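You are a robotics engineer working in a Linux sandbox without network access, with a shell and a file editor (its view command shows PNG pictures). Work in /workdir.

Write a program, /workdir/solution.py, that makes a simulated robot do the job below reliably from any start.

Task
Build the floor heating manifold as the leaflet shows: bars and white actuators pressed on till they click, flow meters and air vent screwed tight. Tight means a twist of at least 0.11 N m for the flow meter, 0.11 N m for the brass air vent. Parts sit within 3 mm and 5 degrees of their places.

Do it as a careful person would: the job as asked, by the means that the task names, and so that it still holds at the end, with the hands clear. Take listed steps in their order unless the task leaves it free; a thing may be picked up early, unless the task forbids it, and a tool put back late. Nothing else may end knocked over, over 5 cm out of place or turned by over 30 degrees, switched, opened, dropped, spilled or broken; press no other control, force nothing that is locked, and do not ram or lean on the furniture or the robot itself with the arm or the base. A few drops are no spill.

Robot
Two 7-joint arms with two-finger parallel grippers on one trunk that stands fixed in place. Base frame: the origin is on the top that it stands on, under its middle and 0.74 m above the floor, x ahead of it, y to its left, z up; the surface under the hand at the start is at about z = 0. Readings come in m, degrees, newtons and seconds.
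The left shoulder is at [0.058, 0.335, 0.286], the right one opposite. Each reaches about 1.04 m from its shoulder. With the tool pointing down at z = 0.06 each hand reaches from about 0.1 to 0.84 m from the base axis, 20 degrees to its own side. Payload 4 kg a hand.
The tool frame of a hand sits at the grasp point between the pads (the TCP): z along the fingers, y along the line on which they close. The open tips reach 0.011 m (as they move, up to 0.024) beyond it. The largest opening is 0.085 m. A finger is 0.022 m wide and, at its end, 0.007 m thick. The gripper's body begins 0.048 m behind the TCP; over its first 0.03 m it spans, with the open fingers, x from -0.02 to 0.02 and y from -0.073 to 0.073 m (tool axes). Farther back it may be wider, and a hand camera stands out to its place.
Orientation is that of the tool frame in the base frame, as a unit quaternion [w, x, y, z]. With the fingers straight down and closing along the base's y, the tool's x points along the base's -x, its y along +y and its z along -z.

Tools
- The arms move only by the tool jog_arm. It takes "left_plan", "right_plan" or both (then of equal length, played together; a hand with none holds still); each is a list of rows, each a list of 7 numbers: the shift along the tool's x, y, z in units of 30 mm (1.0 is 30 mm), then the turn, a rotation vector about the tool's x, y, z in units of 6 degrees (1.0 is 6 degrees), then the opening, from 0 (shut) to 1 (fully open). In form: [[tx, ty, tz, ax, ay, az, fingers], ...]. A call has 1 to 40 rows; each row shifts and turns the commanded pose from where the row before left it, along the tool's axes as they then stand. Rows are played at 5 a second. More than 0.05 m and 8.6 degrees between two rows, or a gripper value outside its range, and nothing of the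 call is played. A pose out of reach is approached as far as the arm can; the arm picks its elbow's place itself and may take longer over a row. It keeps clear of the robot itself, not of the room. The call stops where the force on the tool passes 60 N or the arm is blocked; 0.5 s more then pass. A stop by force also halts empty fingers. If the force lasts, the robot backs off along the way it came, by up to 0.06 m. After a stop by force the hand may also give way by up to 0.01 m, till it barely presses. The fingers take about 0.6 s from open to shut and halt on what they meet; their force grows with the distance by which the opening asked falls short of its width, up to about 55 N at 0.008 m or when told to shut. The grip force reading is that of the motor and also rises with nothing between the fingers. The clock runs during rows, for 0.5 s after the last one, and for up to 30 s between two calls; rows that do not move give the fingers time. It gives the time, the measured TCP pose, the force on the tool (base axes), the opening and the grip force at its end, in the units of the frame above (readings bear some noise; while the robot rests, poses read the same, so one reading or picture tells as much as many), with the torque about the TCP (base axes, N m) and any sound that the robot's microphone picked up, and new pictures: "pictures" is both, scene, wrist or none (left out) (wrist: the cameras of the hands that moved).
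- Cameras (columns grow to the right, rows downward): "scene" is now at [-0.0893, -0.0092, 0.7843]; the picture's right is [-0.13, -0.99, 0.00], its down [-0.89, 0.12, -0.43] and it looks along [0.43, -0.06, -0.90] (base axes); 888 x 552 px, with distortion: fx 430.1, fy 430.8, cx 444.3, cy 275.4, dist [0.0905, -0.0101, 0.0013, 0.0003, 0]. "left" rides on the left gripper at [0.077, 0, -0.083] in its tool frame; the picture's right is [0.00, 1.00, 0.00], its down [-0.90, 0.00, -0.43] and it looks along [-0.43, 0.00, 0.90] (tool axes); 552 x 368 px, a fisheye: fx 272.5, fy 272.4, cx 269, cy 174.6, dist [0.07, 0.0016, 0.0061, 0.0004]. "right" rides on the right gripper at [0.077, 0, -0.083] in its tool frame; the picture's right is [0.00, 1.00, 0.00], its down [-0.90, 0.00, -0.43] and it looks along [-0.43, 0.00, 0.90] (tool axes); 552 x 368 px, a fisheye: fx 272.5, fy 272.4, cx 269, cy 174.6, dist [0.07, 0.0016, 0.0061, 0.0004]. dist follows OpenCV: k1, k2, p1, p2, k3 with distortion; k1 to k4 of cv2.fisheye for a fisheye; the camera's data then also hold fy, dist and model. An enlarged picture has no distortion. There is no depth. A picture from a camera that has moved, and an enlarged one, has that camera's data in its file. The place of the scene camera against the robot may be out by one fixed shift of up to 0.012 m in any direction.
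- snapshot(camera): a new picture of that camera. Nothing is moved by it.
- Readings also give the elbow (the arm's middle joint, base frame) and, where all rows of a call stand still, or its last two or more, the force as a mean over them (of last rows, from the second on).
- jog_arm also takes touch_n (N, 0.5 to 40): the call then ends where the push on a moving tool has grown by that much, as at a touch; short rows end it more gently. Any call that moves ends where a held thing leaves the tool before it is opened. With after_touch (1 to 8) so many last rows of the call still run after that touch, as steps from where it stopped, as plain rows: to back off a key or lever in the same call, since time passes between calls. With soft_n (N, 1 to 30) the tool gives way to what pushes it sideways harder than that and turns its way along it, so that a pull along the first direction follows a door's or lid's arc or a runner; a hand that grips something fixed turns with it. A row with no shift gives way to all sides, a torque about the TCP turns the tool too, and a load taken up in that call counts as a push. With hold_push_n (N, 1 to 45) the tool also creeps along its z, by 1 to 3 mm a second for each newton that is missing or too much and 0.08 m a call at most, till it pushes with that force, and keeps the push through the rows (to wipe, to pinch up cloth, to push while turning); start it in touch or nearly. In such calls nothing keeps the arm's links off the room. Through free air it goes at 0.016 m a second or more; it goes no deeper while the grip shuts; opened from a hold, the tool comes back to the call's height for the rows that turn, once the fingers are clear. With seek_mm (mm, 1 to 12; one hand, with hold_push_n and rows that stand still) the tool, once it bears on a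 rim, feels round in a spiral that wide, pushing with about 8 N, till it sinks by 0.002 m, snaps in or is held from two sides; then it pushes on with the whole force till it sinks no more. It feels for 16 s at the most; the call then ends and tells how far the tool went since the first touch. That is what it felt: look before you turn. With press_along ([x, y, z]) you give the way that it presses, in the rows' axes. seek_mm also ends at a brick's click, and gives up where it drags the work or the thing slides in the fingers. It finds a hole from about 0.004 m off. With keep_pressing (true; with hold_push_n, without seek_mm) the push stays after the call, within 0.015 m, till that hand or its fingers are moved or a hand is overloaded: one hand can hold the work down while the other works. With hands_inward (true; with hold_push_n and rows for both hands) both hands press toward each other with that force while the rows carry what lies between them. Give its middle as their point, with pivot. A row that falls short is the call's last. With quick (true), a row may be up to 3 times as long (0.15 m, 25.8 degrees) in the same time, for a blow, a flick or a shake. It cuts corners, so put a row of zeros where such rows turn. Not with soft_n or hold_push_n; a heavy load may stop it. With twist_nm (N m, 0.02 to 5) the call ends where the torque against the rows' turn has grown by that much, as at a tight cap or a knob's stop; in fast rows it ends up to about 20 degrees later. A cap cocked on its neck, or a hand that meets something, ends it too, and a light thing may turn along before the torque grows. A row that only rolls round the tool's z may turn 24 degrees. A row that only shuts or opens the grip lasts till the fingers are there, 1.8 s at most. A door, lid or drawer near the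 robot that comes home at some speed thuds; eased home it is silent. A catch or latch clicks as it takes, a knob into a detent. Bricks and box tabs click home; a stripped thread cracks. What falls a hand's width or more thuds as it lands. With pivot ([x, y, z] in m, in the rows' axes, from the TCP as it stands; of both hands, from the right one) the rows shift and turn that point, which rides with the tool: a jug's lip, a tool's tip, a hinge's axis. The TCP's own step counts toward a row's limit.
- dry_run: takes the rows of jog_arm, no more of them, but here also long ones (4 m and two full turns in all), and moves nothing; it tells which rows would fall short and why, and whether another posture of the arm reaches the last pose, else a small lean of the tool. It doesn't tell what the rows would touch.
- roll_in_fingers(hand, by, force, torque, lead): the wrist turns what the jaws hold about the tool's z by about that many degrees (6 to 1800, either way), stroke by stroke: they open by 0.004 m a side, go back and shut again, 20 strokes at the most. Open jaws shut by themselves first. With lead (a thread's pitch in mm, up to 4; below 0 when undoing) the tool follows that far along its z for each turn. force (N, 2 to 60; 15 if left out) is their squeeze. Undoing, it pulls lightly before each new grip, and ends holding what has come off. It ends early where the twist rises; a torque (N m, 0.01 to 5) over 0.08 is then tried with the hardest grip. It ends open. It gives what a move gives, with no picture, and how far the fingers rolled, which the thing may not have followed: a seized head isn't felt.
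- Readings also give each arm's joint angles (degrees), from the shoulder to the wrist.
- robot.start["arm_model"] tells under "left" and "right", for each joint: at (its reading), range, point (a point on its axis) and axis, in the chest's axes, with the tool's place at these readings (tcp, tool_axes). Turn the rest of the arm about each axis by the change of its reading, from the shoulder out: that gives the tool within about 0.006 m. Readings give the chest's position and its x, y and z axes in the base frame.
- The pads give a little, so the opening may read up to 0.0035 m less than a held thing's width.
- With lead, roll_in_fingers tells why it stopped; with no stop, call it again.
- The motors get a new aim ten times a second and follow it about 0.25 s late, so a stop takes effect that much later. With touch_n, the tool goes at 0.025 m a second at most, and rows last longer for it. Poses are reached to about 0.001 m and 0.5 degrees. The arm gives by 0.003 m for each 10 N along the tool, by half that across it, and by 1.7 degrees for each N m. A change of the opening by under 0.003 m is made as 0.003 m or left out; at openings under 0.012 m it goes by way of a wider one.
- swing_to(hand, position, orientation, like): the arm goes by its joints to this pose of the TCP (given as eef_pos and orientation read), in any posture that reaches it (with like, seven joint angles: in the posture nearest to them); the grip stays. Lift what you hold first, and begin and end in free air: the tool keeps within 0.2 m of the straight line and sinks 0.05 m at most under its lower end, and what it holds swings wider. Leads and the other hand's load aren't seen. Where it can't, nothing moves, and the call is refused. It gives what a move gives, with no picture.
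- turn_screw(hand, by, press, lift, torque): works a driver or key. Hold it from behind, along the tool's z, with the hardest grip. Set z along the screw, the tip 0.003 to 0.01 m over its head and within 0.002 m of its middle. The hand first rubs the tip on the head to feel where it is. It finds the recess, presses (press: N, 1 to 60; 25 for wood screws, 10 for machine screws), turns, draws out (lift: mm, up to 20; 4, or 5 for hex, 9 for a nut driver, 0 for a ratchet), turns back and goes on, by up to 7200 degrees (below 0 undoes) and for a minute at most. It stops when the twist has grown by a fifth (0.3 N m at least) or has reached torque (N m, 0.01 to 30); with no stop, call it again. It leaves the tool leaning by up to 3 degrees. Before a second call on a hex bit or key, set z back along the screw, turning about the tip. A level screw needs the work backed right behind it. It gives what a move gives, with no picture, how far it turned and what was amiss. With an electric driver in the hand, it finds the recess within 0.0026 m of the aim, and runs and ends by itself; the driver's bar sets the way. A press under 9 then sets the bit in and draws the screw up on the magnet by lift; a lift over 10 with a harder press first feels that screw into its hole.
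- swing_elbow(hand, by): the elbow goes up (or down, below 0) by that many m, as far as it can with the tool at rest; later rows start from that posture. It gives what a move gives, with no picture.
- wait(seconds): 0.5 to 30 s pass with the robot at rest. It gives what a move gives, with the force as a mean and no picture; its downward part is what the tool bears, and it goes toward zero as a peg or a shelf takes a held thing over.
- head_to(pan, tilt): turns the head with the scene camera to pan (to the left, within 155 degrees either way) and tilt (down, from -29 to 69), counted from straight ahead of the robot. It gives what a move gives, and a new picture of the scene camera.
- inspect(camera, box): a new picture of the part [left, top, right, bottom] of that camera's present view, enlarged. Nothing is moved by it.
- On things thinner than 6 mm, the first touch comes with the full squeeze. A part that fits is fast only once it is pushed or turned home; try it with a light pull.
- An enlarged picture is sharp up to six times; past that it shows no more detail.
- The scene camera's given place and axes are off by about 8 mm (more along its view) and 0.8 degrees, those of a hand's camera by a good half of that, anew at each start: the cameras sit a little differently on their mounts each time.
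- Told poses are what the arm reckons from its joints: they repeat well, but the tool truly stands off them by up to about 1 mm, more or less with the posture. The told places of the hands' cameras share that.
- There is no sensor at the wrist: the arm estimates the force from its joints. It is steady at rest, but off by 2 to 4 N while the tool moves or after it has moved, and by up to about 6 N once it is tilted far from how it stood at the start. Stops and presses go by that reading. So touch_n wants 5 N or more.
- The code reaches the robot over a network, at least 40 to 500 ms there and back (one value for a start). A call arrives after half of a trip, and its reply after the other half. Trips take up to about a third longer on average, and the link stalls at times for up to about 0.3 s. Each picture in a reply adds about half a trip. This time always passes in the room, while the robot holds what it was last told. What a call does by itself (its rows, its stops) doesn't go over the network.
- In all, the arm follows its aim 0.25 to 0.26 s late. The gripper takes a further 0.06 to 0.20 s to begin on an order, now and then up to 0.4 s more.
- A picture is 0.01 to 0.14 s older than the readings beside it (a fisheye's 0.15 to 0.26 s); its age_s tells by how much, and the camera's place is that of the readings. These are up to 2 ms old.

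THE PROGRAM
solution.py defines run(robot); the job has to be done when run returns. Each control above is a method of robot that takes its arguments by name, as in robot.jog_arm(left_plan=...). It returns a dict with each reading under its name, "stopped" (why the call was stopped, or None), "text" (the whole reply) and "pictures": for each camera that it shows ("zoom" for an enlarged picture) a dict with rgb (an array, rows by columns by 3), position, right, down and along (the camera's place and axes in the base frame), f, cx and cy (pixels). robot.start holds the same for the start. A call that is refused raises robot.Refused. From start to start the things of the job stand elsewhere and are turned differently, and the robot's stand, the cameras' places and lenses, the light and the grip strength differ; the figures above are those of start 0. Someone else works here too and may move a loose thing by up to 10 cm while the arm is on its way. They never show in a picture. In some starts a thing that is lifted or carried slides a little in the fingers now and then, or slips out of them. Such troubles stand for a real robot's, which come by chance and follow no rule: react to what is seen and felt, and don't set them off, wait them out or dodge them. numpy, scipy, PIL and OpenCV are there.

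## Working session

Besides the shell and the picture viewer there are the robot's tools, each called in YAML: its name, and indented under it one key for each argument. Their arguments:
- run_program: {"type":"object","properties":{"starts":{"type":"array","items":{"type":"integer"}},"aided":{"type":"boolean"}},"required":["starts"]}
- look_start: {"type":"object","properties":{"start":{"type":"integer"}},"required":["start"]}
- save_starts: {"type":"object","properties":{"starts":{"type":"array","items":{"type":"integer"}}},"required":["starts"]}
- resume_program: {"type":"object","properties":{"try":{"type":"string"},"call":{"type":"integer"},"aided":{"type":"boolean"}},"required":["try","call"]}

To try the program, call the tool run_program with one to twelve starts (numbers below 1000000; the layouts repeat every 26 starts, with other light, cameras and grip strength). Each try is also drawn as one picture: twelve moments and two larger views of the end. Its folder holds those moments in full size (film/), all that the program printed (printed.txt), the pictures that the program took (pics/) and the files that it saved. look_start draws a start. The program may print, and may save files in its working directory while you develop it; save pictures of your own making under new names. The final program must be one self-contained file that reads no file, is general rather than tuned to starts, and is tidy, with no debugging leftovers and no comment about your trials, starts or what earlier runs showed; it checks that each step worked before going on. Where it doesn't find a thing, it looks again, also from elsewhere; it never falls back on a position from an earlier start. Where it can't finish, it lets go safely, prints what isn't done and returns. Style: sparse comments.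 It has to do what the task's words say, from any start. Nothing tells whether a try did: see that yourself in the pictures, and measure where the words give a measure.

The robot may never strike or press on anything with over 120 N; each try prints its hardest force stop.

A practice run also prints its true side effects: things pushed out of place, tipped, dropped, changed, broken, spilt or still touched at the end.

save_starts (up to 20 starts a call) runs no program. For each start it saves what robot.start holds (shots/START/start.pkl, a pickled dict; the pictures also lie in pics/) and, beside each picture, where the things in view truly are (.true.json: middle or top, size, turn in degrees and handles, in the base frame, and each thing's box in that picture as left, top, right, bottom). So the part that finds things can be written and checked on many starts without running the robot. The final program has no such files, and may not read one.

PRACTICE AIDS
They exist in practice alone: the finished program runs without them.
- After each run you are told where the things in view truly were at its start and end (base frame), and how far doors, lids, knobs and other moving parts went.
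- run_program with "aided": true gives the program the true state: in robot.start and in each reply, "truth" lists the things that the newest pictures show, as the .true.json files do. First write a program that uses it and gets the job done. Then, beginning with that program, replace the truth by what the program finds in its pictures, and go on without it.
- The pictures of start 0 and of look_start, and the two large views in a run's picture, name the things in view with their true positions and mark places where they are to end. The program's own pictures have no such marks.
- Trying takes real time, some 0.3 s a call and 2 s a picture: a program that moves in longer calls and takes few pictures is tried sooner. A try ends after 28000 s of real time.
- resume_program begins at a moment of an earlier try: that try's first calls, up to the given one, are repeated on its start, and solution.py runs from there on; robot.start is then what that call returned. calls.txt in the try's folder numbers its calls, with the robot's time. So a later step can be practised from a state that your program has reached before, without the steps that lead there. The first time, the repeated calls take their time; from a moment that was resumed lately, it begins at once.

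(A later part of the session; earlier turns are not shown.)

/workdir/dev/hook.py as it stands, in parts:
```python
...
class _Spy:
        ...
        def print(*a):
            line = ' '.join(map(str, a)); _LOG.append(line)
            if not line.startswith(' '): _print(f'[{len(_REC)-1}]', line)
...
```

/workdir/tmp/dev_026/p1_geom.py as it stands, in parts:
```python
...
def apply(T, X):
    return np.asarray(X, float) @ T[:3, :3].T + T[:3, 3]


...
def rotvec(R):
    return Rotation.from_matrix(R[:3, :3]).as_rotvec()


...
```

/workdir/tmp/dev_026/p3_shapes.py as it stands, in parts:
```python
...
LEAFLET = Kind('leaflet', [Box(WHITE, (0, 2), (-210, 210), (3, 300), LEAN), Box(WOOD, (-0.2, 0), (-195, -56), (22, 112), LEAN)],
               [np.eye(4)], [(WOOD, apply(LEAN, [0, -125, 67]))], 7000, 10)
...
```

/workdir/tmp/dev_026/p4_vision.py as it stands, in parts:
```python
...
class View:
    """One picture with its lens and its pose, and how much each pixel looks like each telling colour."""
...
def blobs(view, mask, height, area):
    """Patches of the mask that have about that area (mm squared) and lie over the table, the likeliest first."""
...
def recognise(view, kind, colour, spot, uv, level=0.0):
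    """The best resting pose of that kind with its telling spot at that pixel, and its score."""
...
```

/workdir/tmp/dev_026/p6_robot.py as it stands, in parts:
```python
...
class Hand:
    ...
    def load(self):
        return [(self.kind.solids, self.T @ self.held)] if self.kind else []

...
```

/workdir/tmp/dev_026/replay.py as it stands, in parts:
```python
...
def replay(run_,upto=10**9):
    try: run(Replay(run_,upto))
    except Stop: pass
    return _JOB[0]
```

```bash
cd /workdir; cat dev/p4_vision.py; cat dev/hook.py
```

```text
# ---------------------------------------------------------------- pictures

def ramp(x, zero, one):
    return np.clip((x - zero) / (one - zero), 0, 1)


def sample(image, uv):
    flat = uv.reshape(len(uv), -1, 2).astype(np.float32)
    values = cv2.remap(image, flat, None, cv2.INTER_LINEAR, borderMode=cv2.BORDER_REPLICATE)
    return values.reshape(*uv.shape[:-1], *image.shape[2:])


class View:
    """One picture with its lens and its pose, and how much each pixel looks like each telling colour."""

    def __init__(self, picture, correction=np.eye(4), robot=()):
        self.told = pose(picture['position'], frame(picture['along'], picture['down']))
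        self.T = self.told @ correction
        self.f = np.array([picture['f'], picture.get('fy', picture['f'])])
        self.centre = np.array([picture['cx'], picture['cy']])
        self.model, self.dist, self.robot = picture.get('model'), picture.get('dist'), list(robot)
        rgb = cv2.GaussianBlur(np.asarray(picture['rgb'], np.float32), (0, 0), 0.7)
        self.shape = rgb.shape[:2]
        few = rgb[::4, ::4].reshape(-1, 3)
        plain = few[(few.min(1) > 0.7 * few.max(1)) & (few.max(1) > 50)]
        self.rgb = rgb / (np.median(plain, 0) if len(plain) else np.full(3, 128, np.float32))
        self.log = np.log(self.rgb + 0.25)
        hue, saturation, value = cv2.split(cv2.cvtColor(self.rgb, cv2.COLOR_RGB2HSV))
        saturation *= value / (value + 0.04)
        grey = ramp(saturation, 0.25, 0.15)
        light = self.rgb.mean(2)
        small = cv2.resize(np.where((grey > 0.5) & (light > 0.5), light, 1), None, fx=1 / 8, fy=1 / 8, interpolation=cv2.INTER_AREA)
        window = 2 * int(min(self.f[0] / 60, 60)) + 1
        around = cv2.medianBlur(np.clip(small * 100, 0, 255).astype(np.uint8), window)
        light = light / cv2.resize(around.astype(np.float32) / 100, self.shape[::-1])

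        def tint(middle, spread, least):
            return ramp(np.abs((hue - middle + 180) % 360 - 180), spread + 8, spread) * ramp(saturation, least - 0.15, least)

        yellow = tint(42, 14, 0.38)
        self.colours = np.stack([tint(358, 10, 0.5), tint(218, 18, 0.45), yellow, yellow, grey * ramp(light, 1.06, 1.22),
                                 ramp(saturation, 0.45, 0.3) * ramp(light, 0.85, 0.6), 0 * grey])
        self.golden = hue / 4.5 + saturation / 0.17

    @property
    def eye(self):
        return self.T[:3, 3]

    def bend(self, x):
        r2 = (x * x).sum(-1, keepdims=True)
        if self.model == 'fisheye':
            r = np.sqrt(r2) + 1e-12
            t = np.arctan(r)
            return x / r * t * np.polyval([*self.dist[::-1], 1], t * t)
        if self.model:
            k1, k2, p1, p2, k3 = self.dist
            a, b, r2 = x[..., :1], x[..., 1:], np.minimum(r2, 3)
            skew = np.concatenate([2 * p1 * a * b + p2 * (r2 + 2 * a * a), p1 * (r2 + 2 * b * b) + 2 * p2 * a * b], -1)
            return x * np.polyval([k3, k2, k1, 1], r2) + skew
        return x

    def project(self, X, T=None):
        c = apply(inverse(self.T if T is None else T), X)
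        return self.bend(c[..., :2] / np.maximum(c[..., 2:], 1e-3)) * self.f + self.centre

    def rays(self, uv):
        seen = (np.asarray(uv, float) - self.centre) / self.f
        x = seen.copy()
        for _ in range(25 if self.model else 0):
            x += seen - self.bend(x)
        return unit(np.concatenate([x, np.ones_like(x[..., :1])], -1) @ self.T[:3, :3].T)

    def at_height(self, uv, z):
        rays = self.rays(uv)
        return self.eye + rays * (z - self.eye[2]) / np.minimum(rays[..., 2:], -1e-3)

    def shows(self, uv, margin=2):
        return (uv > margin).all(-1) & (uv < np.array(self.shape[::-1]) - margin - 1).all(-1)

    def pixel(self, point):
        """The width of a pixel at that point, in m."""
        return np.linalg.norm(point - self.eye) / self.f[0]

    def normals(self, P, across):
        uv = self.project(P)
        along = unit(self.project(P + 1e-4 * np.cross(across, unit(P - self.eye))) - uv)
        normal = along[:, ::-1] * [1, -1]
        return uv, normal * np.sign(((self.project(P + 1e-4 * across) - uv) * normal).sum(1, keepdims=True))

    def cover(self, bodies, grow):
        mask = np.zeros(self.shape, np.uint8)
        for solids, T in bodies:
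            for solid in solids:
                S = T @ solid.T
                P = solid.skin(max(solid.size / 4, 5 * MM))
                P = apply(S, P + grow * np.sign(P))
                P = P[unit(P - self.eye) @ self.T[:3, 2] > 0.3]
                if len(P) > 2:
                    cv2.fillConvexPoly(mask, cv2.convexHull(np.round(self.project(P)).astype(np.int32)), 1)
        return mask > 0

    def tell_brass_from(self, wood):
        """Over these bodies, only what is more golden than their wood counts as brass."""
        mask = self.cover(wood, 3 * MM) & (self.colours[WOOD] > 0)
        if mask.any():
            self.colours[BRASS][mask] *= ramp(self.golden[mask] - np.percentile(self.golden[mask], 30), 0.7, 1.3)

    def contrast(self, uv, normal, sides, depth):
        """For each outline point: how well the colours on its two sides match, and its telling colours."""
        first, second = np.minimum(sides % SHADE, NONE)
        like = np.where(first == WOOD, BRASS, first) == np.where(second == WOOD, BRASS, second)
        H, W = self.shape
        step = (normal * depth).reshape(len(uv), *[1] * (uv.ndim - 2), 2)
        a, b = (np.clip(np.round(uv + s * step), 0, [W - 1, H - 1]).astype(int) for s in (1, -1))
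        a, b = (p[..., 1] * W + p[..., 0] for p in (a, b))
        maps = self.colours.reshape(len(self.colours), -1)
        first, second = (c.reshape(len(uv), *[1] * (uv.ndim - 2)) for c in (first, second))
        match = np.stack([maps[first, a] - maps[first, b], maps[second, b] - maps[second, a]])
        return match, np.where(like, NONE, np.stack([first.ravel(), second.ravel()]))

    def slope(self, uv, normal, width):
        step = (normal * width).reshape(len(uv), *[1] * (uv.ndim - 2), 2)
        return np.linalg.norm(sample(self.log, uv + step) - sample(self.log, uv - step), axis=-1)


def judge(view, P, across, sides, shifts, depth):
    """How well the picture bears out an outline at each of the shifts (pixels), from 0 to 1."""
    uv, normal = view.normals(P, across)
    seen = view.shows(uv + shifts.mean(0)) & (sides[0] % SHADE != sides[1] % SHADE)
    if seen.sum() < 12:
        return np.zeros(len(shifts))
    uv, normal = uv[seen, None] + shifts, normal[seen]
    depth = max(1.0, depth / view.pixel(P.mean(0)))
    match, colours = view.contrast(uv, normal, sides[:, seen], depth)
    edge = view.slope(uv, normal, depth) - 0.5 * view.slope(uv, normal[:, ::-1] * [1, -1], depth)
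    score, weight = 6 * ramp(edge, 0.03, 0.2).mean(0), 6
    for colour in range(NONE):
        mine = colours == colour
        if mine.any():
            share = min(np.sqrt(mine.sum()), 5) * (0.5 if colour == DARK else 1)
            score, weight = score + share * match[mine].mean(0), weight + share
    return score / weight * min(1, seen.mean() + 0.3)


def search(views, kind, poses, offsets, depth, others=(), colour=None, best=3):
    """The best few of the poses, each tried at all the offsets."""
    found = []
    for T in poses:
        middle, scores = apply(T, kind.middle), np.zeros(len(offsets))
        for view in views:
            marks = outline(kind.solids, T, view.eye, kind.step * 1.5, others)
            if len(marks[0]) > 12 and (colour is None or (marks[2] % SHADE == colour).any()):
                scores += judge(view, *marks, view.project(middle + offsets) - view.project(middle), depth)
        found.append((scores.max(), pose(offsets[scores.argmax()]) @ T))
    found.sort(key=lambda item: -item[0])
    picks = []
    for score, T in found:
        if len(picks) < best and all(apart(kind, T, other) > 0.3 * kind.size for _, other in picks):
            picks.append((score, T))
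    return picks


def apart(kind, A, B):
    """How far the thing's points lie apart at two poses; a round part may spin about its axis."""
    P = np.array([[0, 0, 0], 2 * kind.middle * EZ]) if kind.spins else kind.skin[::9]
    return np.linalg.norm(apply(A, P) - apply(B, P), axis=1).max()


def find_edges(view, kind, T, reach, others):
    P, across, sides = outline(kind.solids, T, view.eye, kind.step * 0.6, [*view.robot, *others])
    uv, normal = view.normals(P, across)
    seen = view.shows(uv, 4)
    if not seen.any():
        return P[seen], uv[seen], normal[seen]
    P, uv, normal, sides = P[seen], uv[seen], normal[seen], sides[:, seen]
    pixel = view.pixel(P.mean(0))
    reach, width = max(reach / pixel, 1.5), max(0.7, reach / pixel / 12)
    offsets = np.linspace(-reach, reach, 2 * int(2 * reach / width) + 1)
    line = uv[:, None] + offsets[:, None] * normal[:, None]
    along = 2 * width * normal[:, None, ::-1] * [1, -1]
    slope = sum(view.slope(line + k * along, normal, width) for k in (-1, 0, 1)) / 3
    match, _ = view.contrast(line, normal, sides, max(1.5, MM / pixel))
    peak = (slope[:, 1:-1] >= slope[:, :-2]) & (slope[:, 1:-1] > slope[:, 2:]) & (slope[:, 1:-1] > 0.025)
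    merit = np.sqrt(slope) * np.exp(1.2 * match.sum(0) - (offsets / reach) ** 2)
    rows, k = np.arange(len(P)), (merit[:, 1:-1] * peak).argmax(1) + 1
    a, b, c = (slope[rows, k + i] for i in (-1, 0, 1))
    offset = offsets[k] + (offsets[1] - offsets[0]) * (c - a) / np.maximum(2 * (2 * b - a - c), 1e-9)
    good = peak.any(1)
    return P[good], (uv + offset[:, None] * normal)[good], normal[good]


def fit(views, kind, T, freedom, reaches, others=(), axes=np.eye(3), lens=np.zeros(6)):
    """Moves the thing till its outline lies on the edges in the views. freedom and lens give the likely size (mm, degrees)
    of the corrections to its pose and to the camera's. The views' poses are corrected in place."""
    spread = np.concatenate([freedom, lens]) * np.tile(np.repeat([MM, np.radians(1)], 3), 2)
    free = np.flatnonzero(spread)
    centre, cameras, x = pose(apply(T, kind.middle), axes), [view.T for view in views], np.zeros(12)

    def placed(x):
        return centre @ twist(x[:6]) @ inverse(centre) @ T

    for reach in reaches:
        rows, weights, limits = [], [], []
        for view, camera in zip(views, cameras):
            P, uv, normal = find_edges(view, kind, placed(x), reach * MM, others)
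            if len(P) < 6:
                continue
            own, pixel = apply(inverse(placed(x)), P), view.pixel(P.mean(0))
            nudged = [x, *(x + 0.01 * spread * np.eye(12)[free])]
            misses = np.array([((view.project(apply(placed(y), own), camera @ twist(y[6:])) - uv) * normal).sum(1) for y in nudged])
            noise = max(0.25 * MM / pixel, 0.4)
            rows.append(np.vstack([misses[0], (misses[1:] - misses[0]) / 0.01]).T / noise)
            weights.append(np.full(len(P), min(1, 40 / len(P))))
            limits.append(np.full(len(P), max(1, reach * MM / pixel / noise / 4)))
        if not rows:
            break
        rows, weights, limits = np.vstack(rows), np.concatenate(weights), np.concatenate(limits)
        miss, J, step = rows[:, 0], rows[:, 1:], np.zeros(len(free))
        for _ in range(6):
            w = weights / (limits ** 2 + (miss + J @ step) ** 2)
            step = -np.linalg.solve(J.T @ (w[:, None] * J) + np.eye(len(free)), J.T @ (w * miss) + x[free] / spread[free])
        x[free] += step * spread[free]
        for view, camera in zip(views, cameras):
            view.T = camera @ twist(x[6:])
    return placed(x)


def rate(view, kind, T, others=()):
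    """How well the view bears out the thing at this pose, and the share of its outline that can be seen."""
    marks = outline(kind.solids, T, view.eye, kind.step * 0.6, [*view.robot, *others])
    whole = len(outline(kind.solids, T, view.eye, kind.step * 0.6)[0])
    if len(marks[0]) < 12:
        return 0.0, 0.0
    return judge(view, *marks, np.zeros((1, 2)), 1.6 * MM)[0], view.shows(view.project(marks[0])).sum() / whole


def blobs(view, mask, height, area):
    """Patches of the mask that have about that area (mm squared) and lie over the table, the likeliest first."""
    mask = cv2.morphologyEx(mask.astype(np.uint8), cv2.MORPH_CLOSE, np.ones((3, 3)))
    _, _, stats, middles = cv2.connectedComponentsWithStats(mask)
    points = view.at_height(middles, height)
    size = stats[:, 4] * (np.linalg.norm(points - view.eye, axis=1) / view.f[0] / MM) ** 2 / area
    keep = (size > 0.2) & (size < 3) & (np.abs(points[:, 0] - 0.3) < 0.42) & (np.abs(points[:, 1]) < 0.85)
    keep[0] = False
    return middles[keep][np.argsort(np.abs(np.log(size[keep])))]


def grid(reach, step, a=EX, b=EY):
    k = np.arange(-reach, reach + step / 2, step) * MM
    return (k[:, None, None] * a + k[None, :, None] * b).reshape(-1, 3)


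def recognise(view, kind, colour, spot, uv, level=0.0):
    """The best resting pose of that kind with its telling spot at that pixel, and its score."""
    slack = max(2.5 * MM, kind.size / 25)
    poses = []
    for rest in kind.rests:
        upright = kind.spins and rest[2, 2] > 0.9
        for yaw in [0] if upright else np.linspace(0, 360, int(2.2 * kind.size / slack) + 1, endpoint=False):
            T = pose(EZ * level) @ turned(EZ, yaw) @ rest
            at = apply(T, spot)
            poses.append(pose(view.at_height(uv, at[2]) - at) @ T)
    best = 0.0, None
    for score, T in search([view], kind, poses, grid(3 * slack / MM, slack / MM), slack, colour=colour):
        if score > 0.15:
            T = fit([view], kind, T, [10, 10, 0, 0, 0, 10], slack / MM * np.array([2.5, 2, 1.2, 0.7]))
            best = max(best, (rate(view, kind, T)[0], T), key=lambda item: item[0])
    return best


def attitudes(kind):
    if kind.spins:
        return [turned(EZ, yaw) @ turned(EY, tilt) for tilt in range(7, 180, 15)
                for yaw in np.linspace(0, 360, int(24 * np.sin(np.radians(tilt))) + 1, endpoint=False)]
    return [turned(EZ, yaw) @ turned(EY, pitch) @ turned(EX, roll)
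            for yaw in range(0, 360, 6) for pitch in (-15, 0, 15) for roll in range(-160, 161, 40)]


def recognise_askew(views, kind, uv, others):
    """The best pose of that kind, at any tilt and height, with its telling spot at that pixel of the first view, and its score."""
    first, slack, (colour, spot) = views[0], max(2.5 * MM, kind.size / 25), kind.spots[0]
    poses = [pose(first.at_height(uv, 0.045)) @ R @ pose(-spot) for R in attitudes(kind)]
    best = 0.0, None
    for _, T in search([first], kind, poses, grid(4 * slack / MM, slack / MM), slack, colour=colour, best=5):
        middle = apply(T, kind.middle)
        ray = unit(middle - first.eye)
        pivot = pose(middle, frame(ray, np.cross(ray, T[:3, 2 * kind.spins])))
        pitched = [pivot @ turned(EY, pitch) @ inverse(pivot) @ T for pitch in range(-30, 31, 5)]
        for _, start in search(views[1:], kind, pitched, np.arange(-60, 41, 2)[:, None] * MM * ray, slack, others, best=2):
            found = fit(views, kind, start, np.full(6, 10), slack / MM * np.array([3, 2.5, 2, 1.5, 1, 0.7, 0.4]), others)
            scores, shares = np.transpose([rate(view, kind, found, others) for view in views])
            best = max(best, (scores @ shares / max(shares.sum(), 1.5), found), key=lambda item: item[0])
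    return best


def left_edge(view):
    """The y of the table's left edge, the nearest long line that runs straight ahead; None if there is none."""
    x, y = np.meshgrid(np.arange(-0.05, 0.68, 0.005), np.arange(0.33, 0.85, 0.002))
    hidden = view.cover(view.robot, 8 * MM)
    steps = []
    for slant in np.radians([-1.5, -0.75, 0, 0.75, 1.5]):
        uv = view.project(np.stack([x, y + slant * (x - 0.3), 0 * x], -1))
        seen = view.shows(uv) & (sample(hidden.astype(np.float32), uv) == 0)
        colour, seen = sample(view.log, uv), seen[6:] & seen[:-6]
        change = colour[6:] - colour[:-6]
        change = np.concatenate([change[..., 1:2], 3 * (change[..., :1] - change[..., 2:])], -1)
        steps.append([np.linalg.norm(np.median(row[ok], 0)) if ok.sum() > 40 else 0 for row, ok in zip(change, seen)])
    steps = np.max(steps, 0)
    if steps.max() < 0.04:
        return None
    first = np.argmax(steps > max(0.04, 0.4 * steps.max()))
    return y[3 + first + steps[first:first + 8].argmax(), 0]


# ---- dev hook
import pickle, time, traceback, os, sys
np.set_printoptions(suppress=True, precision=1, linewidth=220)
_NAMES = {'red manifold bar': RED_BAR, 'blue manifold bar': BLUE_BAR, 'flow meter': METER, 'valve actuator': ACTUATOR, 'brass air vent': VENT}
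_REC, _TRUTH, _JOB = [], [[]], []
def _pack(r):
    r = dict(r)
    if r.get('pictures'):
        r['pictures'] = {c: {**p, 'rgb': cv2.imencode('.png', np.asarray(p['rgb']), [cv2.IMWRITE_PNG_COMPRESSION, 1])[1]} for c, p in r['pictures'].items()}
    return r
class _Spy:
    def __init__(s, robot):
        s.robot, s.start, s.Refused = robot, robot.start, robot.Refused
        _REC.append(('start', {}, _pack(robot.start)))
    def __getattr__(s, name):
        def f(**k):
            try: r = getattr(s.robot, name)(**k)
            except s.Refused as e:
                _REC.append((name, k, str(e))); print(f'      [{len(_REC)-1}] refused', name, str(e)[:100]); raise
            _REC.append((name, k, _pack(r)))
            if r.get('pictures') and 'truth' in r: _TRUTH[0] = r['truth']
            odd = [l[:170] for l in r.get('text', '').split('\n') if l.startswith(('stopped', 'heard', 'fingers rolled')) or 'leant' in l or 'out of reach' in l or 'left the' in l]
            if odd: print(f'      [{len(_REC)-1}]', name, *odd)
            return r
        return f
def _err(kind, T):
    m = apply(T, kind.middle if kind.spins else [-.005, 0, .001])
    c = [t for t in _TRUTH[0] if _NAMES.get(t['name']) is kind]
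    if not c: return ''
    t = min(c, key=lambda t: np.linalg.norm(t['centre'] - m))
    return f"err {(m - t['centre']) * 1000} tilt {angle(T[:3, 2], EZ):.1f}/{t['tilt']}"
def _wrap(cls, name, after):
    f = getattr(cls, name)
    def g(self, *a, **k):
        t = time.process_time()
        try: r = f(self, *a, **k)
        except Trouble as e:
            print(f'  [{len(_REC)-1}] {name} FAILED {e}'); raise
        text = after(self, r, *a, **k)
        if text is not None: print(f"  [{len(_REC)-1}] {self.link.state.get('time_s', 0):.0f}s cpu {time.process_time()-t:.1f} {name} {text}")
        return r
    setattr(cls, name, g)
def _held(h): return f'{h.side} w {h.width*1000:.1f} p {h.held[:3,3]*1000} axis {np.degrees(h.held[:3,2] if h.kind.spins else h.held[:3,0])}' if h.kind else 'empty'
_wrap(Bench, 'observe', lambda s, r, v: ''.join(f"\n        {t.kind.name} {t.score:.2f} {'close' if t.close else ''} {t.middle*1000} {_err(t.kind, t.T)}" for t in s.loose if v.pixel(np.array([.3,0,0])) > 1.5*MM and v.eye[2] > .7 or np.linalg.norm(t.middle[:2] - v.at_height(np.array(v.shape[::-1])/2, 0)[:2]) < .15))
_wrap(Bench, 'survey_room', lambda s, r, v: f'edge {s.edge} board {None if s.board is None else s.board[:3,3]*1000} leaflet {None if s.leaflet is None else s.leaflet[:3,3]*1000}')
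_wrap(Bench, 'calibrate', lambda s, r, h, d: f'{h.side} {h.correction[:3,3]*1000} {np.degrees(rotvec(h.correction))*10}/10 board {s.board[:3,3]*1000} {np.degrees(rotvec(s.board))[2]:.2f}')
_wrap(Bench, 'set_up', lambda s, r: f'scene {s.scene_correction[:3,3]*1000} {np.degrees(rotvec(s.scene_correction))}')
_wrap(Bench, 'travel', lambda s, r, h, w: f'{h.side} {h.T[:3,3]*1000} z {h.T[:3,2]*10} q {h.q.round()} cost {w[0][0]:.2f} n {len(w)}' if os.path.exists('/workdir/dev/verbose') else None)
_wrap(Job, 'approach', lambda s, r, h, t, g, v: f'{t.kind.name} {_err(t.kind, t.T)} F {h.reading("wrist_force")}')
_wrap(Job, 'grip', lambda s, r, *a: _held(r))
_wrap(Job, 'check_held', lambda s, r, h, more=(): f'{_held(h)} score {rate(r, h.kind, h.T @ h.held)[0]:.2f} {_err(h.kind, h.T @ h.held)}')
_wrap(Job, 'hand_over', lambda s, r, h: r and f'{_held(r)} at {r.T[:3,3]*1000}')
_wrap(Job, 'put_down', lambda s, r, h: f'{h.T[:3,3]*1000}')
_wrap(Job, 'refit_board', lambda s, r, *a: f'{(r[:3,3]-s.board[:3,3])*1000}')
_wrap(Job, 'set_on', lambda s, r, h, seat: f'{h.side} over seat {((h.T @ h.held)[:3,3]-r[:3,3])*1000} F {h.reading("wrist_force")} q {h.q.round()}')
_wrap(Job, 'press', lambda s, r, h: f'{r} z {(h.T @ h.held if h.kind else h.T)[2,3]*1000:.1f} F {h.reading("wrist_force")}')
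_wrap(Job, 'start_thread', lambda s, r, h, t: f'{(h.T[:3,3]-t[:3,3])*1000} q {h.q.round()}')
_wrap(Job, 'tighten', lambda s, r, h, k: f'{h.T[:3,3]*1000} q {h.q.round()}')
_wrap(Job, 'on_seat', lambda s, r, kind, seat: 'NONE' if r is None else f'score {r.score:.2f} lift {(r.T - s.board @ seat)[2,3]*1000:.1f} {_err(kind, r.T)}')
_wrap(Job, 'build', lambda s, r: f'======== {s.fitted[-1][0].name} DONE rolled {s.rolled}')
_OUT, _view = [], Bench.view
def _noted(s, hand=None, target=None, radius=0):
    v = _view(s, hand, target, radius); r = _REC[-1][2]
    _OUT.append(dict(n=len(_REC)-1, by=sys._getframe(1).f_code.co_name, side=hand and hand.side, pic=list(r['pictures'].values())[0], T=v.T.copy(), truth=r.get('truth'), board=s.board, leaflet=s.leaflet, fitted=len(s.fitted), pan=s.link.state['head pan, tilt'][0],
       hands={h.side: dict(T=h.T, q=h.q, width=h.width, kind=h.kind and h.kind.name, held=h.held, mount=h.mount, correction=h.correction) for h in s.hands}))
    return v
Bench.view = _noted
_run, _print, _LOG = run, print, []
def run(robot):
    global print
    t = time.time()
    if type(robot).__name__ != 'Replay':
        def print(*a):
            line = ' '.join(map(str, a)); _LOG.append(line)
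            if not line.startswith(' '): _print(f'[{len(_REC)-1}]', line)
    try: _run(_Spy(robot))
    except Exception:
        print(traceback.format_exc())
    finally:
        print(f'calls {len(_REC)-1} cpu {time.process_time():.0f} wall {time.time()-t:.0f}')
        if type(robot).__name__ != 'Replay':
            open('log.txt', 'w').write('\n'.join(_LOG)); pickle.dump((_REC, _OUT), open('rec.pkl', 'wb'))
_wrap(Bench, 'examine', lambda s, r, kind, p: f'{kind.name} at {p*1000} ' + ('NONE' if r is None else f'score {r.score:.2f} {(r.middle - s.board[:3,3])*1000} {_err(kind, r.T)}'))
_wrap(Job, 'shove', lambda s, r, t, b: f'{t.kind.name} to {t.middle*1000}')
_travel0, _STUCK = Bench.travel, []
def _travel1(s, hand, ways):
    try: return _travel0(s, hand, ways)
    except Trouble as e:
        if 'no way' in str(e):
            m = s.mover(hand)
            print('   STUCK from', sys._getframe(1).f_code.co_name, hand.side, 'ways', len(ways), 'q', hand.q.round(), 'gap', m.arm_gap(np.array([hand.q]))*1000, m.tool_gap(hand.T[None])*1000)
            _STUCK.append(dict(n=len(_REC)-1, by=sys._getframe(1).f_code.co_name, side=hand.side, ways=ways, board=s.board, leaflet=s.leaflet, edge=s.edge, fitted=len(s.fitted), loose=[(t.kind.name, t.T) for t in s.loose],
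               state={k: v for k, v in s.link.state.items() if k != 'pictures'}, hands={h.side: dict(kind=h.kind and h.kind.name, held=h.held, home=h.home, opening=h.opening) for h in s.hands}))
            if type(s.link.robot.robot).__name__ != 'Replay': pickle.dump((_REC[0][2], _STUCK), open('stuck.pkl', 'wb'))
        raise
Bench.travel = _travel1
_wrap(Bench, 'confirm', lambda s, r, t, h: f'{t.kind.name} {t.score:.2f} at {t.middle*1000} ' + ('NONE' if r is None else f'-> {r.score:.2f}'))
```

```bash
cd /workdir; cat tmp/pv.py; ls runs | tail -15; head -30 runs/026_start1012/log.txt | cut -c1-170; OPENBLAS_NUM_THREADS=1 python3 tmp/pv.py 026_start1012 10 15
```

```text
# montage of recorded views: python3 tmp/pv.py RUN n n n
import sys,pickle,cv2,numpy as np
V={o['n']:o for o in pickle.load(open(f'/workdir/runs/{sys.argv[1]}/rec.pkl','rb'))[1]}
if len(sys.argv)==2 or ':' in sys.argv[2]:
    a,b=map(int,sys.argv[2].split(':')) if len(sys.argv)>2 else (0,10**6)
    print([(n,o['by'],o['side']) for n,o in V.items() if a<=n<=b]);sys.exit()
ims=[]
for n in map(int,sys.argv[2:]):
    im=cv2.imdecode(V[n]['pic']['rgb'],1)[...,::-1];s=500/im.shape[0];im=cv2.resize(im,None,fx=s,fy=s).copy();cv2.putText(im,str(n),(5,25),0,.8,(0,255,255),2);ims.append(im)
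rows=[];cur=[]
for im in ims:
    if sum(i.shape[1] for i in cur)+im.shape[1]>1600: rows.append(cur);cur=[]
    cur.append(im)
rows.append(cur);rows=[np.hstack(r) for r in rows];W=max(r.shape[1] for r in rows)
cv2.imwrite('/workdir/tmp/m.png',np.vstack([np.pad(r,((0,0),(0,W-r.shape[1]),(0,0))) for r in rows]))
025_start1004
025_start1006
025_start1009
026_start1004
026_start1010
026_start1011
026_start1012
026_start1013
026_start1014
026_start1015
026_start1016
026_start1017
026_start1018
026_start1019
026_start1020
  [6] 15s cpu 0.0 travel left [400.  319.7 659.7] z [ 7.1 -0.  -7.1] q [  6. -18.   1.  70.   3.  83.  -4.] cost 0.51 n 79
  [8] 23s cpu 0.0 travel right [ 400.  -319.7  659.9] z [ 7.   0.  -7.1] q [  6. -18.   1.  70.   4.  83.  -4.] cost 0.45 n 79
  [10] 25s cpu 6.2 survey_room edge 0.6800000000000004 board [249.8  65.8   0. ] leaflet None
  [10] set_up FAILED the board or the leaflet is not to be seen
looking round: the board or the leaflet is not to be seen
  [15] 35s cpu 6.8 survey_room edge 0.6800000000000004 board [249.8  65.8   0. ] leaflet [465.7  51.7  -1.7]
  [18] 48s cpu 0.0 travel left [231.9 136.9 256.2] z [ 0.4 -2.9 -9.6] q [ 30. -12.  -2. 130. -17.  53. -24.] cost 0.38 n 324
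  [24] 59s cpu 0.1 travel left [268.1  55.4 150.9] z [-1.7 -0.9 -9.8] q [  43.   20.    0.  117.  -14.   48. -122.] cost 0.57 n 399
  [29] 75s cpu 0.1 travel left [262.   73.6 154. ] z [ 1.4 -0.  -9.9] q [ 57.  13.  -1. 126.  11.  38. 113.] cost 0.82 n 407
  [32] 80s cpu 0.0 travel left [325.9 132.2 246.5] z [-3.4 -2.1 -9.2] q [ 19.  17.  -1. 103. -18.  76.  75.] cost 0.54 n 426
  [33] 80s cpu 3.0 calibrate left [ 3.8  4.4 -3.6] [ 0.2  2.1 -5.8]/10 board [245.8  74.    0. ] 0.42
  [36] 89s cpu 0.1 travel left [400.9 321.1 659.9] z [ 7.  -0.  -7.1] q [  4. -17.   0.  70.   2.  83.  -3.] cost 0.00 n 1
  [38] 94s cpu 0.0 travel right [271.1  73.5 264.9] z [-1.4 -0.  -9.9] q [ 56.  25.  -2.  83.  -6.  77. -56.] cost 0.23 n 281
  [40] 98s cpu 0.0 travel right [226.4  52.8 150.2] z [ 1.7 -0.9 -9.8] q [ 73.  27.  -2. 104.  15.  52.   7.] cost 0.43 n 386
  [43] 106s cpu 0.0 travel right [261.1  76.  152.8] z [ 1.4 -0.  -9.9] q [ 66.  28.  -4. 102.  12.  48. 103.] cost 0.53 n 397
  [45] 111s cpu 0.0 travel right [165.1 132.1 245.6] z [ 3.3 -2.1 -9.2] q [ 78.  35. -21.  76.  30.  87. 165.] cost 0.83 n 205
  [46] 111s cpu 2.9 calibrate right [-0.9 -1.2  0.8] [-1.6  0.4 -0.8]/10 board [245.6  74.4   0. ] 0.50
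  [49] 124s cpu 0.1 travel right [ 400.  -319.9  660.3] z [ 7.   0.1 -7.1] q [  6. -17.   1.  69.   4.  84.  -4.] cost 0.00 n 1
  [50] 124s cpu 12.5 observe 
        blue bar 0.59  [ 378.1 -302.3   17.1] err [ 9.  -5.3 -1. ] tilt 80.0/80
        flow meter 0.80  [178.4 326.2  11.5] err [-2.6 -0.8 -0.5] tilt 97.5/98
        flow meter 0.78  [245.6 532.9  11.5] err [-4.4 -0.1 -0.5] tilt 97.5/98
        flow meter 0.65  [232.3 352.3  11.5] err [-1.7 -0.7 -0.5] tilt 97.5/98
        actuator 0.65  [406.7 -45.   20. ] err [ 2.7 -1.   0. ] tilt 90.0/90
        air vent 0.59  [363.3 265.5  14.7] err [-1.7  0.5 -0.3] tilt 88.0/88
        actuator 0.58  [ 127.3 -226.2   20. ] err [ 2.3 -4.2  0. ] tilt 90.0/90
        actuator 0.49  [ 228.5 -102.5   20. ] err [5.5 4.5 0. ] tilt 90.0/90
  [50] 124s cpu 27.2 set_up scene [-3.1  2.5 -0.6] [-0.1 -0.4 -0.3]
  [51] 124s cpu 11.9 observe 
        blue bar 0.56  [ 378.1 -302.7   17.1] err [ 9.  -5.6 -1. ] tilt 80.0/80
```

```bash
cd /workdir; grep -n -v 'travel\|^        \|refit_board\|observe $' runs/026_start1019/log.txt | cut -c1-190 | awk '/nothing to turn/ && !f {f=NR} {a[NR]=$0} END {for(i=f-28;i<f+10;i++) print a[i]}'
```

```text
122:  [213] 559s cpu 0.9 grip left w 24.7 p [-12.   -0.   14.6] axis [57.3  0.  -0. ]
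123:  [216] 561s cpu 0.2 check_held left w 24.7 p [-11.6  -0.   14.9] axis [57.3  0.4  1. ] score 0.86 err [ 1.  -0.  -0.4] tilt 98.3/98
125:  [220] 571s cpu 0.3 check_held left w 24.7 p [-11.8   0.   15.3] axis [57.3  0.6  1. ] score 0.88 err [ 0.2 -0.2 -1.4] tilt 45.4/45
127:  [226] 580s cpu 0.9 check_held left w 24.7 p [-11.5  -0.7  15.3] axis [57.3  1.1 -0.2] score 0.87 err [ 0.7  0.5 -0.7] tilt 44.2/45
129:  [234] 600s cpu 5.9 hand_over right w 16.1 p [ 0.  0. 53.] axis [ -0.   -0.  -57.3] at [323.2  80.  129.8]
131:  [240] 613s cpu 0.2 check_held right w 16.1 p [-0.2  0.1 53.7] axis [ -0.1   0.  -57.3] score 0.74 err [-0.4 -0.7 -0.2] tilt 0.2/0
132:  [242] 614s cpu 0.2 check_held right w 16.1 p [-0.6  0.1 54.1] axis [  0.1  -0.  -57.3] score 0.69 err [-0.5 -1.  -0.2] tilt 0.2/0
134:      [244] jog_arm stopped in row 6 (right hand): the force on the tool changed by as much as was asked; the commanded pose now lies on the row's line, as far along as the tool got
135:  [244] 618s cpu 5.2 set_on right over seat [0.  0.  5.9] F [ 0.3 -1.1  2.3] q [ 21.  11.  -3. 135.   0.  33.   6.]
136:  [248] 629s cpu 0.0 start_thread [-0.4 -0.3 61.8] q [ 22.  11.  -3. 135.   1.  34.   4.]
137:      [249] roll_in_fingers fingers rolled: 720.0
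138:      [250] roll_in_fingers fingers rolled: 376.0 stopped: the twist at the wrist rose to the torque asked for
139:  [250] 721s cpu 0.1 tighten [ 291.7 -225.6  121.8] q [  85.   30.   84.  138.  -43.   48. -102.]
140:  [252] 724s cpu 14.4 build ======== flow meter DONE rolled 1096.0
150:  [258] 742s cpu 0.7 confirm flow meter 0.62 at [ 43.  231.9  11.5] -> 0.86
153:  [268] 763s cpu 0.2 approach flow meter err [ 0.9 -0.3 -0.5] tilt 97.5/98 F [-1.2 -2.2  0.3]
154:  [270] 768s cpu 0.8 grip right w 24.7 p [11.6 -0.  11.5] axis [-55.3  -0.   14.8]
155:  [273] 770s cpu 0.2 check_held right w 24.7 p [10.8 -0.2 11.8] axis [-55.2   0.3  15.2] score 0.88 err [ 0.9  0.9 -0.7] tilt 97.9/98
157:  [277] 782s cpu 0.2 check_held right w 24.7 p [10.8 -0.1 11.8] axis [-55.2   0.3  15.2] score 0.87 err [ 0.9  0.1 -0.2] tilt 67.8/68
159:  [282] 788s cpu 1.0 check_held right w 24.7 p [10.8 -0.  11.7] axis [-55.4   0.9  14.7] score 0.90 err [0.1 0.4 0. ] tilt 67.5/68
161:  [290] 807s cpu 6.8 hand_over left w 16.1 p [ 0. -0. 53.] axis [ -0.    0.  -57.3] at [359.   59.6 114. ]
163:  [295] 815s cpu 0.2 check_held left w 16.1 p [-0.4 -0.  53.4] axis [ -0.2   0.1 -57.3] score 0.67 err [-0.3 -0.5 -0.7] tilt 0.3/0
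164:  [297] 817s cpu 0.2 check_held left w 16.1 p [-3.7  0.3 59.6] axis [  3.7  -0.1 -57.2] score 0.67 err [-1.4 -1.8 -6.6] tilt 3.9/0
166:  [299] 818s cpu 0.2 check_held left w 16.1 p [-3.3  0.3 59. ] axis [  3.9  -0.5 -57.2] score 0.64 err [-1.  -0.8 -6.2] tilt 0.3/4
168:  [301] 819s cpu 0.2 check_held left w 16.1 p [-3.   0.5 58.2] axis [  4.6  -0.4 -57.1] score 0.62 err [-0.4 -0.5 -5.4] tilt 0.6/4
170:  [303] 823s cpu 2.6 set_on left over seat [ 0.4 -0.2  2.2] F [ 0.6  0.2 -0.4] q [  72.   57.    3.   48.    2.   76. -101.]
171:  [307] 834s cpu 0.0 start_thread [-1.3 -1.  62.7] q [ 70.  55.   2.  51.  -2.  74. -98.]
172:      [308] roll_in_fingers fingers rolled: 0.0 stopped: the jaws are shut, and hold nothing
173:  [308] tighten FAILED the fingers found nothing to turn
174:  [308] build FAILED the fingers found nothing to turn
175:flow meter: the fingers found nothing to turn
179:  [314] 848s cpu 0.8 on_seat NONE
191:  [322] 866s cpu 1.1 confirm flow meter 0.72 at [ 261.2 -483.6   11.5] -> 0.94
193:  [328] 873s cpu 0.2 approach flow meter err [-0.5 -0.3 -0.5] tilt 97.5/98 F [-0.4 -1.4  1.1]
194:  [330] 878s cpu 1.0 grip right w 24.7 p [-11.6  -0.   11.5] axis [55.3  0.  14.8]
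195:  [333] 880s cpu 0.3 check_held right w 24.7 p [-11.4   0.1  12. ] axis [55.  -0.1 16. ] score 0.90 err [ 0.5 -0.  -0.3] tilt 98.8/98
197:  [340] 898s cpu 0.2 check_held right w 24.7 p [-11.2  -0.3  11.6] axis [54.9 -0.  16.5] score 0.88 err [ 0.  -0.9 -0.7] tilt 68.7/67
199:  [349] 909s cpu 0.9 check_held right w 24.7 p [-11.2  -0.4  11.9] axis [55.3 -0.3 14.9] score 0.88 err [-0.3 -0.6 -0.1] tilt 67.1/67
```

View /workdir/tmp/m.png

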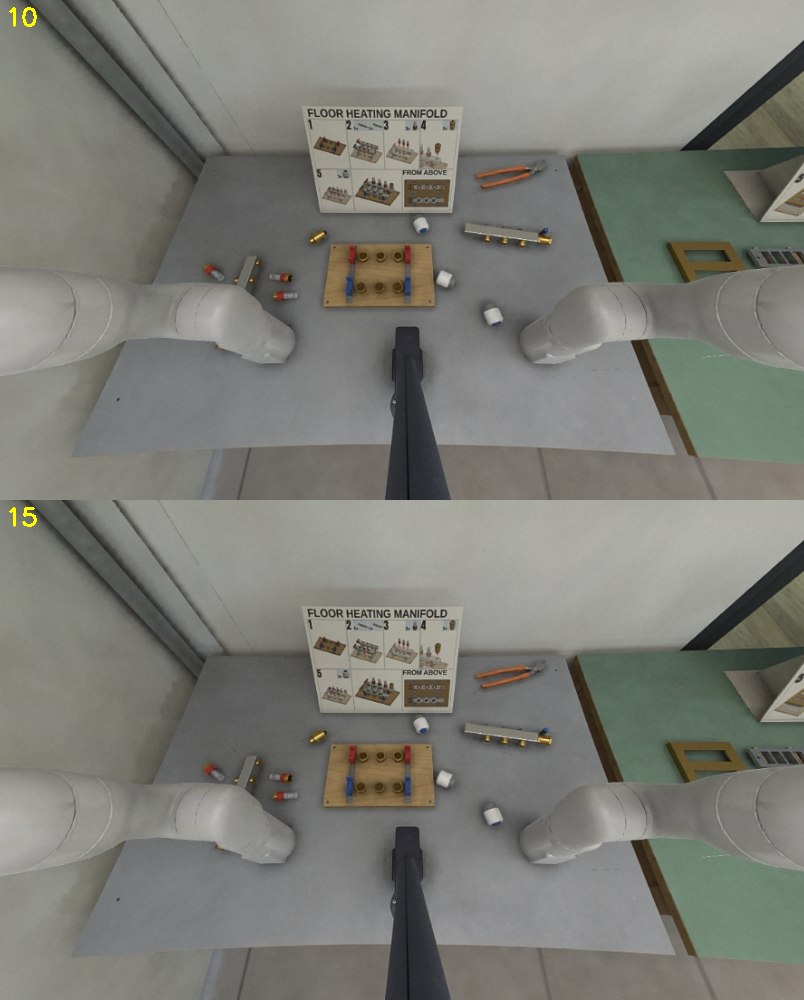

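```bash
cd /workdir; cat dev/lib.py; cat tmp/stuck.py; cat dev/replay.py | head -50; ls runs/*/rec.pkl | wc -l; ls shots | wc -l; df -h /workdir | tail -1
```

```text
import pickle,json,time,sys,os,glob
for _f in ('p1_geom','p2_arm','p3_shapes','p4_vision','p5_plan'):
    if os.path.exists(f'/workdir/dev/{_f}.py'): exec(compile(open(f'/workdir/dev/{_f}.py').read(),_f,'exec'))
np.set_printoptions(suppress=True,precision=2,linewidth=200)
def draw(view,bodies,rgb,scale=1,col=(0,255,0),im=None,step=.002):
    if im is None: im=cv2.resize(np.ascontiguousarray(rgb[:,:,::-1]),None,fx=scale,fy=scale,interpolation=cv2.INTER_CUBIC)
    for solids,T in bodies:
        P=outline(solids,T,view.eye,step)[0]
        P=P[(P-view.eye)@view.T[:3,2]>0.01]
        for p in view.project(P):
            if abs(p).max()<5000: cv2.circle(im,tuple(np.round((p+.5)*scale-.5).astype(int)),0,col,-1)
    return im
def mont(ims,cols,out='/workdir/tmp/m.png'):
    h=max(i.shape[0] for i in ims); w=max(i.shape[1] for i in ims)
    M=np.zeros(((len(ims)+cols-1)//cols*h,cols*w,3),np.uint8)
    for k,i in enumerate(ims): M[k//cols*h:k//cols*h+i.shape[0],k%cols*w:k%cols*w+i.shape[1]]=i
    cv2.imwrite(out,M)
def classes(v):
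    c=v.colours;im=np.full((*v.shape,3),110.)
    for k,col in ((RED,(0,0,255)),(BLUE,(255,80,0)),(BRASS,(0,220,255)),(WHITE,(255,255,255)),(DARK,(0,0,0))):
        im=im*(1-c[k][...,None])+c[k][...,None]*np.array(col)
    return im.astype(np.uint8)
exec(open('/workdir/dev/replay.py').read())
KINDS={k.name:k for k in PARTS}
def raw(cls,name):
    f=getattr(cls,name)
    for c in f.__closure__ or ():
        if getattr(c.cell_contents,'__name__','')==name: return c.cell_contents
    return f
def stuck(run,k=0):
    start,S=pickle.load(open(f'/workdir/runs/{run}/stuck.pkl','rb'));o=S[k]
    class R: pass
    R.start=unpack(start);R.Refused=Refused
    j=Job(R);j.link.state.update(o['state']);j.board,j.leaflet,j.edge,j.fitted=o['board'],o['leaflet'],o['edge'],STEPS[:o['fitted']]
    j.loose=[Thing(KINDS[n],T,1,True) for n,T in o['loose']]
    for h in j.hands:
        d=o['hands'][h.side];h.kind,h.held,h.home,h.opening=KINDS.get(d['kind']),d['held'],d['home'],d['opening']
    return j,[h for h in j.hands if h.side==o['side']][0],o
# usage: exec(open('dev/replay.py').read()); R=Replay('runs/013_start2', upto); run(R)
import os; os.environ['OPENBLAS_NUM_THREADS']='1'
import sys,pickle,json,time,glob
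for _f in 'p1_geom p2_arm p3_shapes p4_vision p5_plan p6_robot p7_job hook'.split(): exec(compile(open(f'/workdir/dev/{_f}.py').read(),f'/workdir/dev/{_f}.py','exec'))
exec('def draw'+open('/workdir/dev/lib.py').read().split('def draw')[1])
class Stop(BaseException): pass
class Refused(Exception): pass
def unpack(r):
    r=dict(r)
    if r.get('pictures'): r['pictures']={c:{**p,'rgb':cv2.imdecode(p['rgb'],1)} for c,p in r['pictures'].items()}
    return r
class Replay:
    Refused=Refused;replay=True
    def __init__(s,run,upto=10**9):
        s.rec=pickle.load(open(glob.glob(f'/workdir/runs/{run}*')[0]+'/rec.pkl','rb'));s.rec=s.rec[0] if isinstance(s.rec,tuple) else s.rec;s.start=unpack(s.rec[0][2]);s.n=0;s.upto=min(upto,len(s.rec)-1)
    def __getattr__(s,name):
        def f(**k):
            s.n+=1
            if s.n>s.upto: raise Stop
            n,a,r=s.rec[s.n]
            if n!=name: print('DIVERGED',s.n,n,name);raise Stop
            if isinstance(r,str): raise Refused(r)
            return unpack(r)
        return f
VIEWS=[]
_vi=View.__init__
def _vinit(s,p,*a,**k): _vi(s,p,*a,**k);s.picture=p['rgb'];s.n=len(_REC)-1;VIEWS.append(s);del VIEWS[:-12]
View.__init__=_vinit
_ji=Bench.__init__
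def _jinit(s,r): _JOB[:]=[s];_ji(s,r)
Bench.__init__=_jinit
def replay(run_,upto=10**9):
    try: run(Replay(run_,upto))
    except Stop: pass
    return _JOB[0]
23
26
/dev/vda        252G  4.0G   78G   5% /
```

```bash
cd /workdir; cat > tmp/t_leaf.py <<'E'
exec(open('/workdir/dev/replay.py').read())
import itertools
out=[]
for f in sorted(glob.glob('/workdir/runs/*/rec.pkl')):
    rec,V=pickle.load(open(f,'rb'))
    for o in V:
        if o['by']=='set_up' and o['side'] is None and o['n']>3:
            out.append((f.split('/')[-2],o['n'],dict(o['pic']),o['T'],o['hands'],o['pan'],[t for t in (o['truth'] or []) if 'leaf' in t['name'] or 'board' in t['name']],rec[0][2]['arm_model'],rec[0][2]['chest position']))
pickle.dump(out,open('/workdir/tmp/scenes.pkl','wb'));print(len(out))
print(out[0][6])
E
OPENBLAS_NUM_THREADS=1 python3 tmp/t_leaf.py; ls runs | sed 's/_start.*//' | uniq -c; ls runs/024_start1000 runs/024_start1000/pics | head -20
```

```text
48
[]
      1 003
      1 004
      1 005
      1 006
      1 007
      1 008
      1 009
      1 010
      1 011
      1 012
      1 013
      1 014
      2 015
      8 016
      1 017
     10 018
     10 019
      6 020
      6 021
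      6 022
      2 023
     10 024
      3 025
     12 026
runs/024_start1000:
calls.txt
film
film.png
pics
printed.txt
solution.py

runs/024_start1000/pics:
000_left.json
000_left.png
000_right.json
000_right.png
000_scene.json
000_scene.png
001_scene.json
001_scene.png
013_scene.json
013_scene.png
014_scene.json
```

```bash
cd /workdir; cat runs/024_start1000/pics/013_scene.json; cat > tmp/t_leaf2.py <<'E'
exec(open('/workdir/dev/lib.py').read())
from PIL import Image
def views():
    for d in sorted(glob.glob('/workdir/runs/0[12][0-9]_start*')):
        if d.split('/')[-1]<'016': continue
        for f in sorted(glob.glob(d+'/pics/*_scene.json'))[:6]:
            j=json.load(open(f))
            if abs(j['along'][1])<0.03 and int(f.split('/')[-1][:3])>3:
                yield d.split('/')[-1],dict(j,rgb=np.array(Image.open(f[:-4]+'png').convert('RGB')));break
if __name__=='__main__':
  for name,p in views():
    v=View(p);kind=LEAFLET;colour,at=kind.spots[0];res=[]
    bs=blobs(v,v.colours[colour]>0.5,apply(kind.rests[0],at)[2],kind.area)[:8]
    for uv in bs:
        s,T=recognise(v,kind,colour,at,uv)
        if T is not None: res.append((round(s,2),(T[:2,3]*1000).round().tolist(),round(np.degrees(rotvec(T))[2])))
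    print(name,len(bs),sorted(res,reverse=True)[:3],flush=True)
E
OPENBLAS_NUM_THREADS=1 timeout 560 python3 tmp/t_leaf2.py | cut -c1-150
```

```text
{"position": [-0.0852, 0.0001, 0.7872], "right": [0.0003, -1.0, 0.0], "down": [-0.8835, -0.0003, -0.4685], "along": [0.4685, 0.0001, -0.8835], "f": 412.5, "cx": 444.3, "cy": 275.4, "fy": 413.2, "dist": [0.0905, -0.0101, 0.0013, 0.0003, 0], "model": "radial", "age_s": 0.045}024_start1000 5 [(np.float32(0.62), [458.0, -238.0], 12), (np.float32(0.34), [447.0, -241.0], 17), (np.float32(0.27), [472.0, -273.0], 9)]
024_start1001 4 [(np.float32(0.62), [513.0, -256.0], 6), (np.float32(0.24), [516.0, -203.0], 3), (np.float32(0.23), [502.0, -276.0], 13)]
024_start1002 7 [(np.float32(0.49), [479.0, 23.0], 5), (np.float32(0.36), [461.0, 13.0], 12), (np.float32(0.32), [476.0, 61.0], 5)]
024_start1003 4 [(np.float32(0.49), [502.0, -154.0], -5), (np.float32(0.43), [489.0, -158.0], -1), (np.float32(0.27), [506.0, -113.0], -6)]
024_start1004 6 [(np.float32(0.53), [437.0, -139.0], -4), (np.float32(0.27), [440.0, -95.0], -4), (np.float32(0.19), [324.0, -307.0], 71)]
024_start1005 6 [(np.float32(0.59), [488.0, 47.0], 0), (np.float32(0.28), [490.0, 90.0], -1), (np.float32(0.25), [491.0, 5.0], -1)]
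024_start1006 4 [(np.float32(0.43), [490.0, -262.0], -4), (np.float32(0.22), [492.0, -217.0], -5), (np.float32(0.21), [401.0, -425.0], 64)]
024_start1007 6 [(np.float32(0.62), [467.0, -191.0], -3), (np.float32(0.26), [475.0, -147.0], -6), (np.float32(0.21), [355.0, -360.0], 71)]
024_start1008 7 [(np.float32(0.69), [418.0, 31.0], 0), (np.float32(0.63), [413.0, 29.0], 2), (np.float32(0.25), [400.0, 70.0], 6)]
024_start1009 4 [(np.float32(0.6), [483.0, -152.0], 4), (np.float32(0.53), [474.0, -156.0], 7), (np.float32(0.31), [480.0, -110.0], 4)]
025_start1004 5 [(np.float32(0.54), [437.0, -139.0], -4), (np.float32(0.25), [443.0, -95.0], -6), (np.float32(0.19), [323.0, -307.0], 71)]
025_start1006 4 [(np.float32(0.43), [490.0, -262.0], -4), (np.float32(0.22), [492.0, -217.0], -4), (np.float32(0.21), [401.0, -421.0], 63)]
025_start1009 4 [(np.float32(0.6), [483.0, -152.0], 4), (np.float32(0.53), [474.0, -156.0], 7), (np.float32(0.31), [480.0, -110.0], 4)]
026_start1004 6 [(np.float32(0.54), [437.0, -139.0], -4), (np.float32(0.27), [440.0, -95.0], -4), (np.float32(0.21), [424.0, -169.0], 1)]
026_start1010 5 [(np.float32(0.6), [484.0, -233.0], 4), (np.float32(0.51), [473.0, -235.0], 8), (np.float32(0.22), [480.0, -185.0], 4)]
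026_start1011 6 [(np.float32(0.62), [423.0, -207.0], -2), (np.float32(0.26), [442.0, -163.0], -9), (np.float32(0.2), [341.0, -371.0], 65)]
026_start1012 6 [(np.float32(0.64), [466.0, 52.0], 1), (np.float32(0.28), [474.0, 98.0], -2), (np.float32(0.27), [472.0, 17.0], -2)]
026_start1013 7 [(np.float32(0.5), [466.0, -157.0], 2), (np.float32(0.31), [465.0, -116.0], 1), (np.float32(0.2), [464.0, -47.0], 1)]
026_start1014 6 [(np.float32(0.62), [468.0, -124.0], 1), (np.float32(0.31), [468.0, -82.0], 0), (np.float32(0.29), [470.0, -167.0], 1)]
026_start1015 6 [(np.float32(0.64), [490.0, -9.0], 3), (np.float32(0.3), [487.0, 34.0], 3), (np.float32(0.27), [492.0, -41.0], 3)]
026_start1016 6 [(np.float32(0.53), [481.0, -58.0], 0), (np.float32(0.27), [481.0, -14.0], 0), (np.float32(0.26), [481.0, -98.0], 0)]
026_start1017 4 [(np.float32(0.5), [494.0, -219.0], 0), (np.float32(0.21), [485.0, -178.0], 4), (np.float32(0.21), [480.0, -236.0], 7)]
026_start1018 7 [(np.float32(0.6), [508.0, 62.0], -7), (np.float32(0.22), [585.0, 225.0], -23), (np.float32(0.21), [497.0, 32.0], -5)]
026_start1019 6 [(np.float32(0.53), [421.0, -274.0], 5), (np.float32(0.22), [432.0, -228.0], 0), (np.float32(0.22), [338.0, -425.0], 64)]
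026_start1020 3 [(np.float32(0.58), [499.0, -184.0], 5), (np.float32(0.23), [483.0, -201.0], 12), (np.float64(0.1), [-41.0, -883.0], 153)]
```

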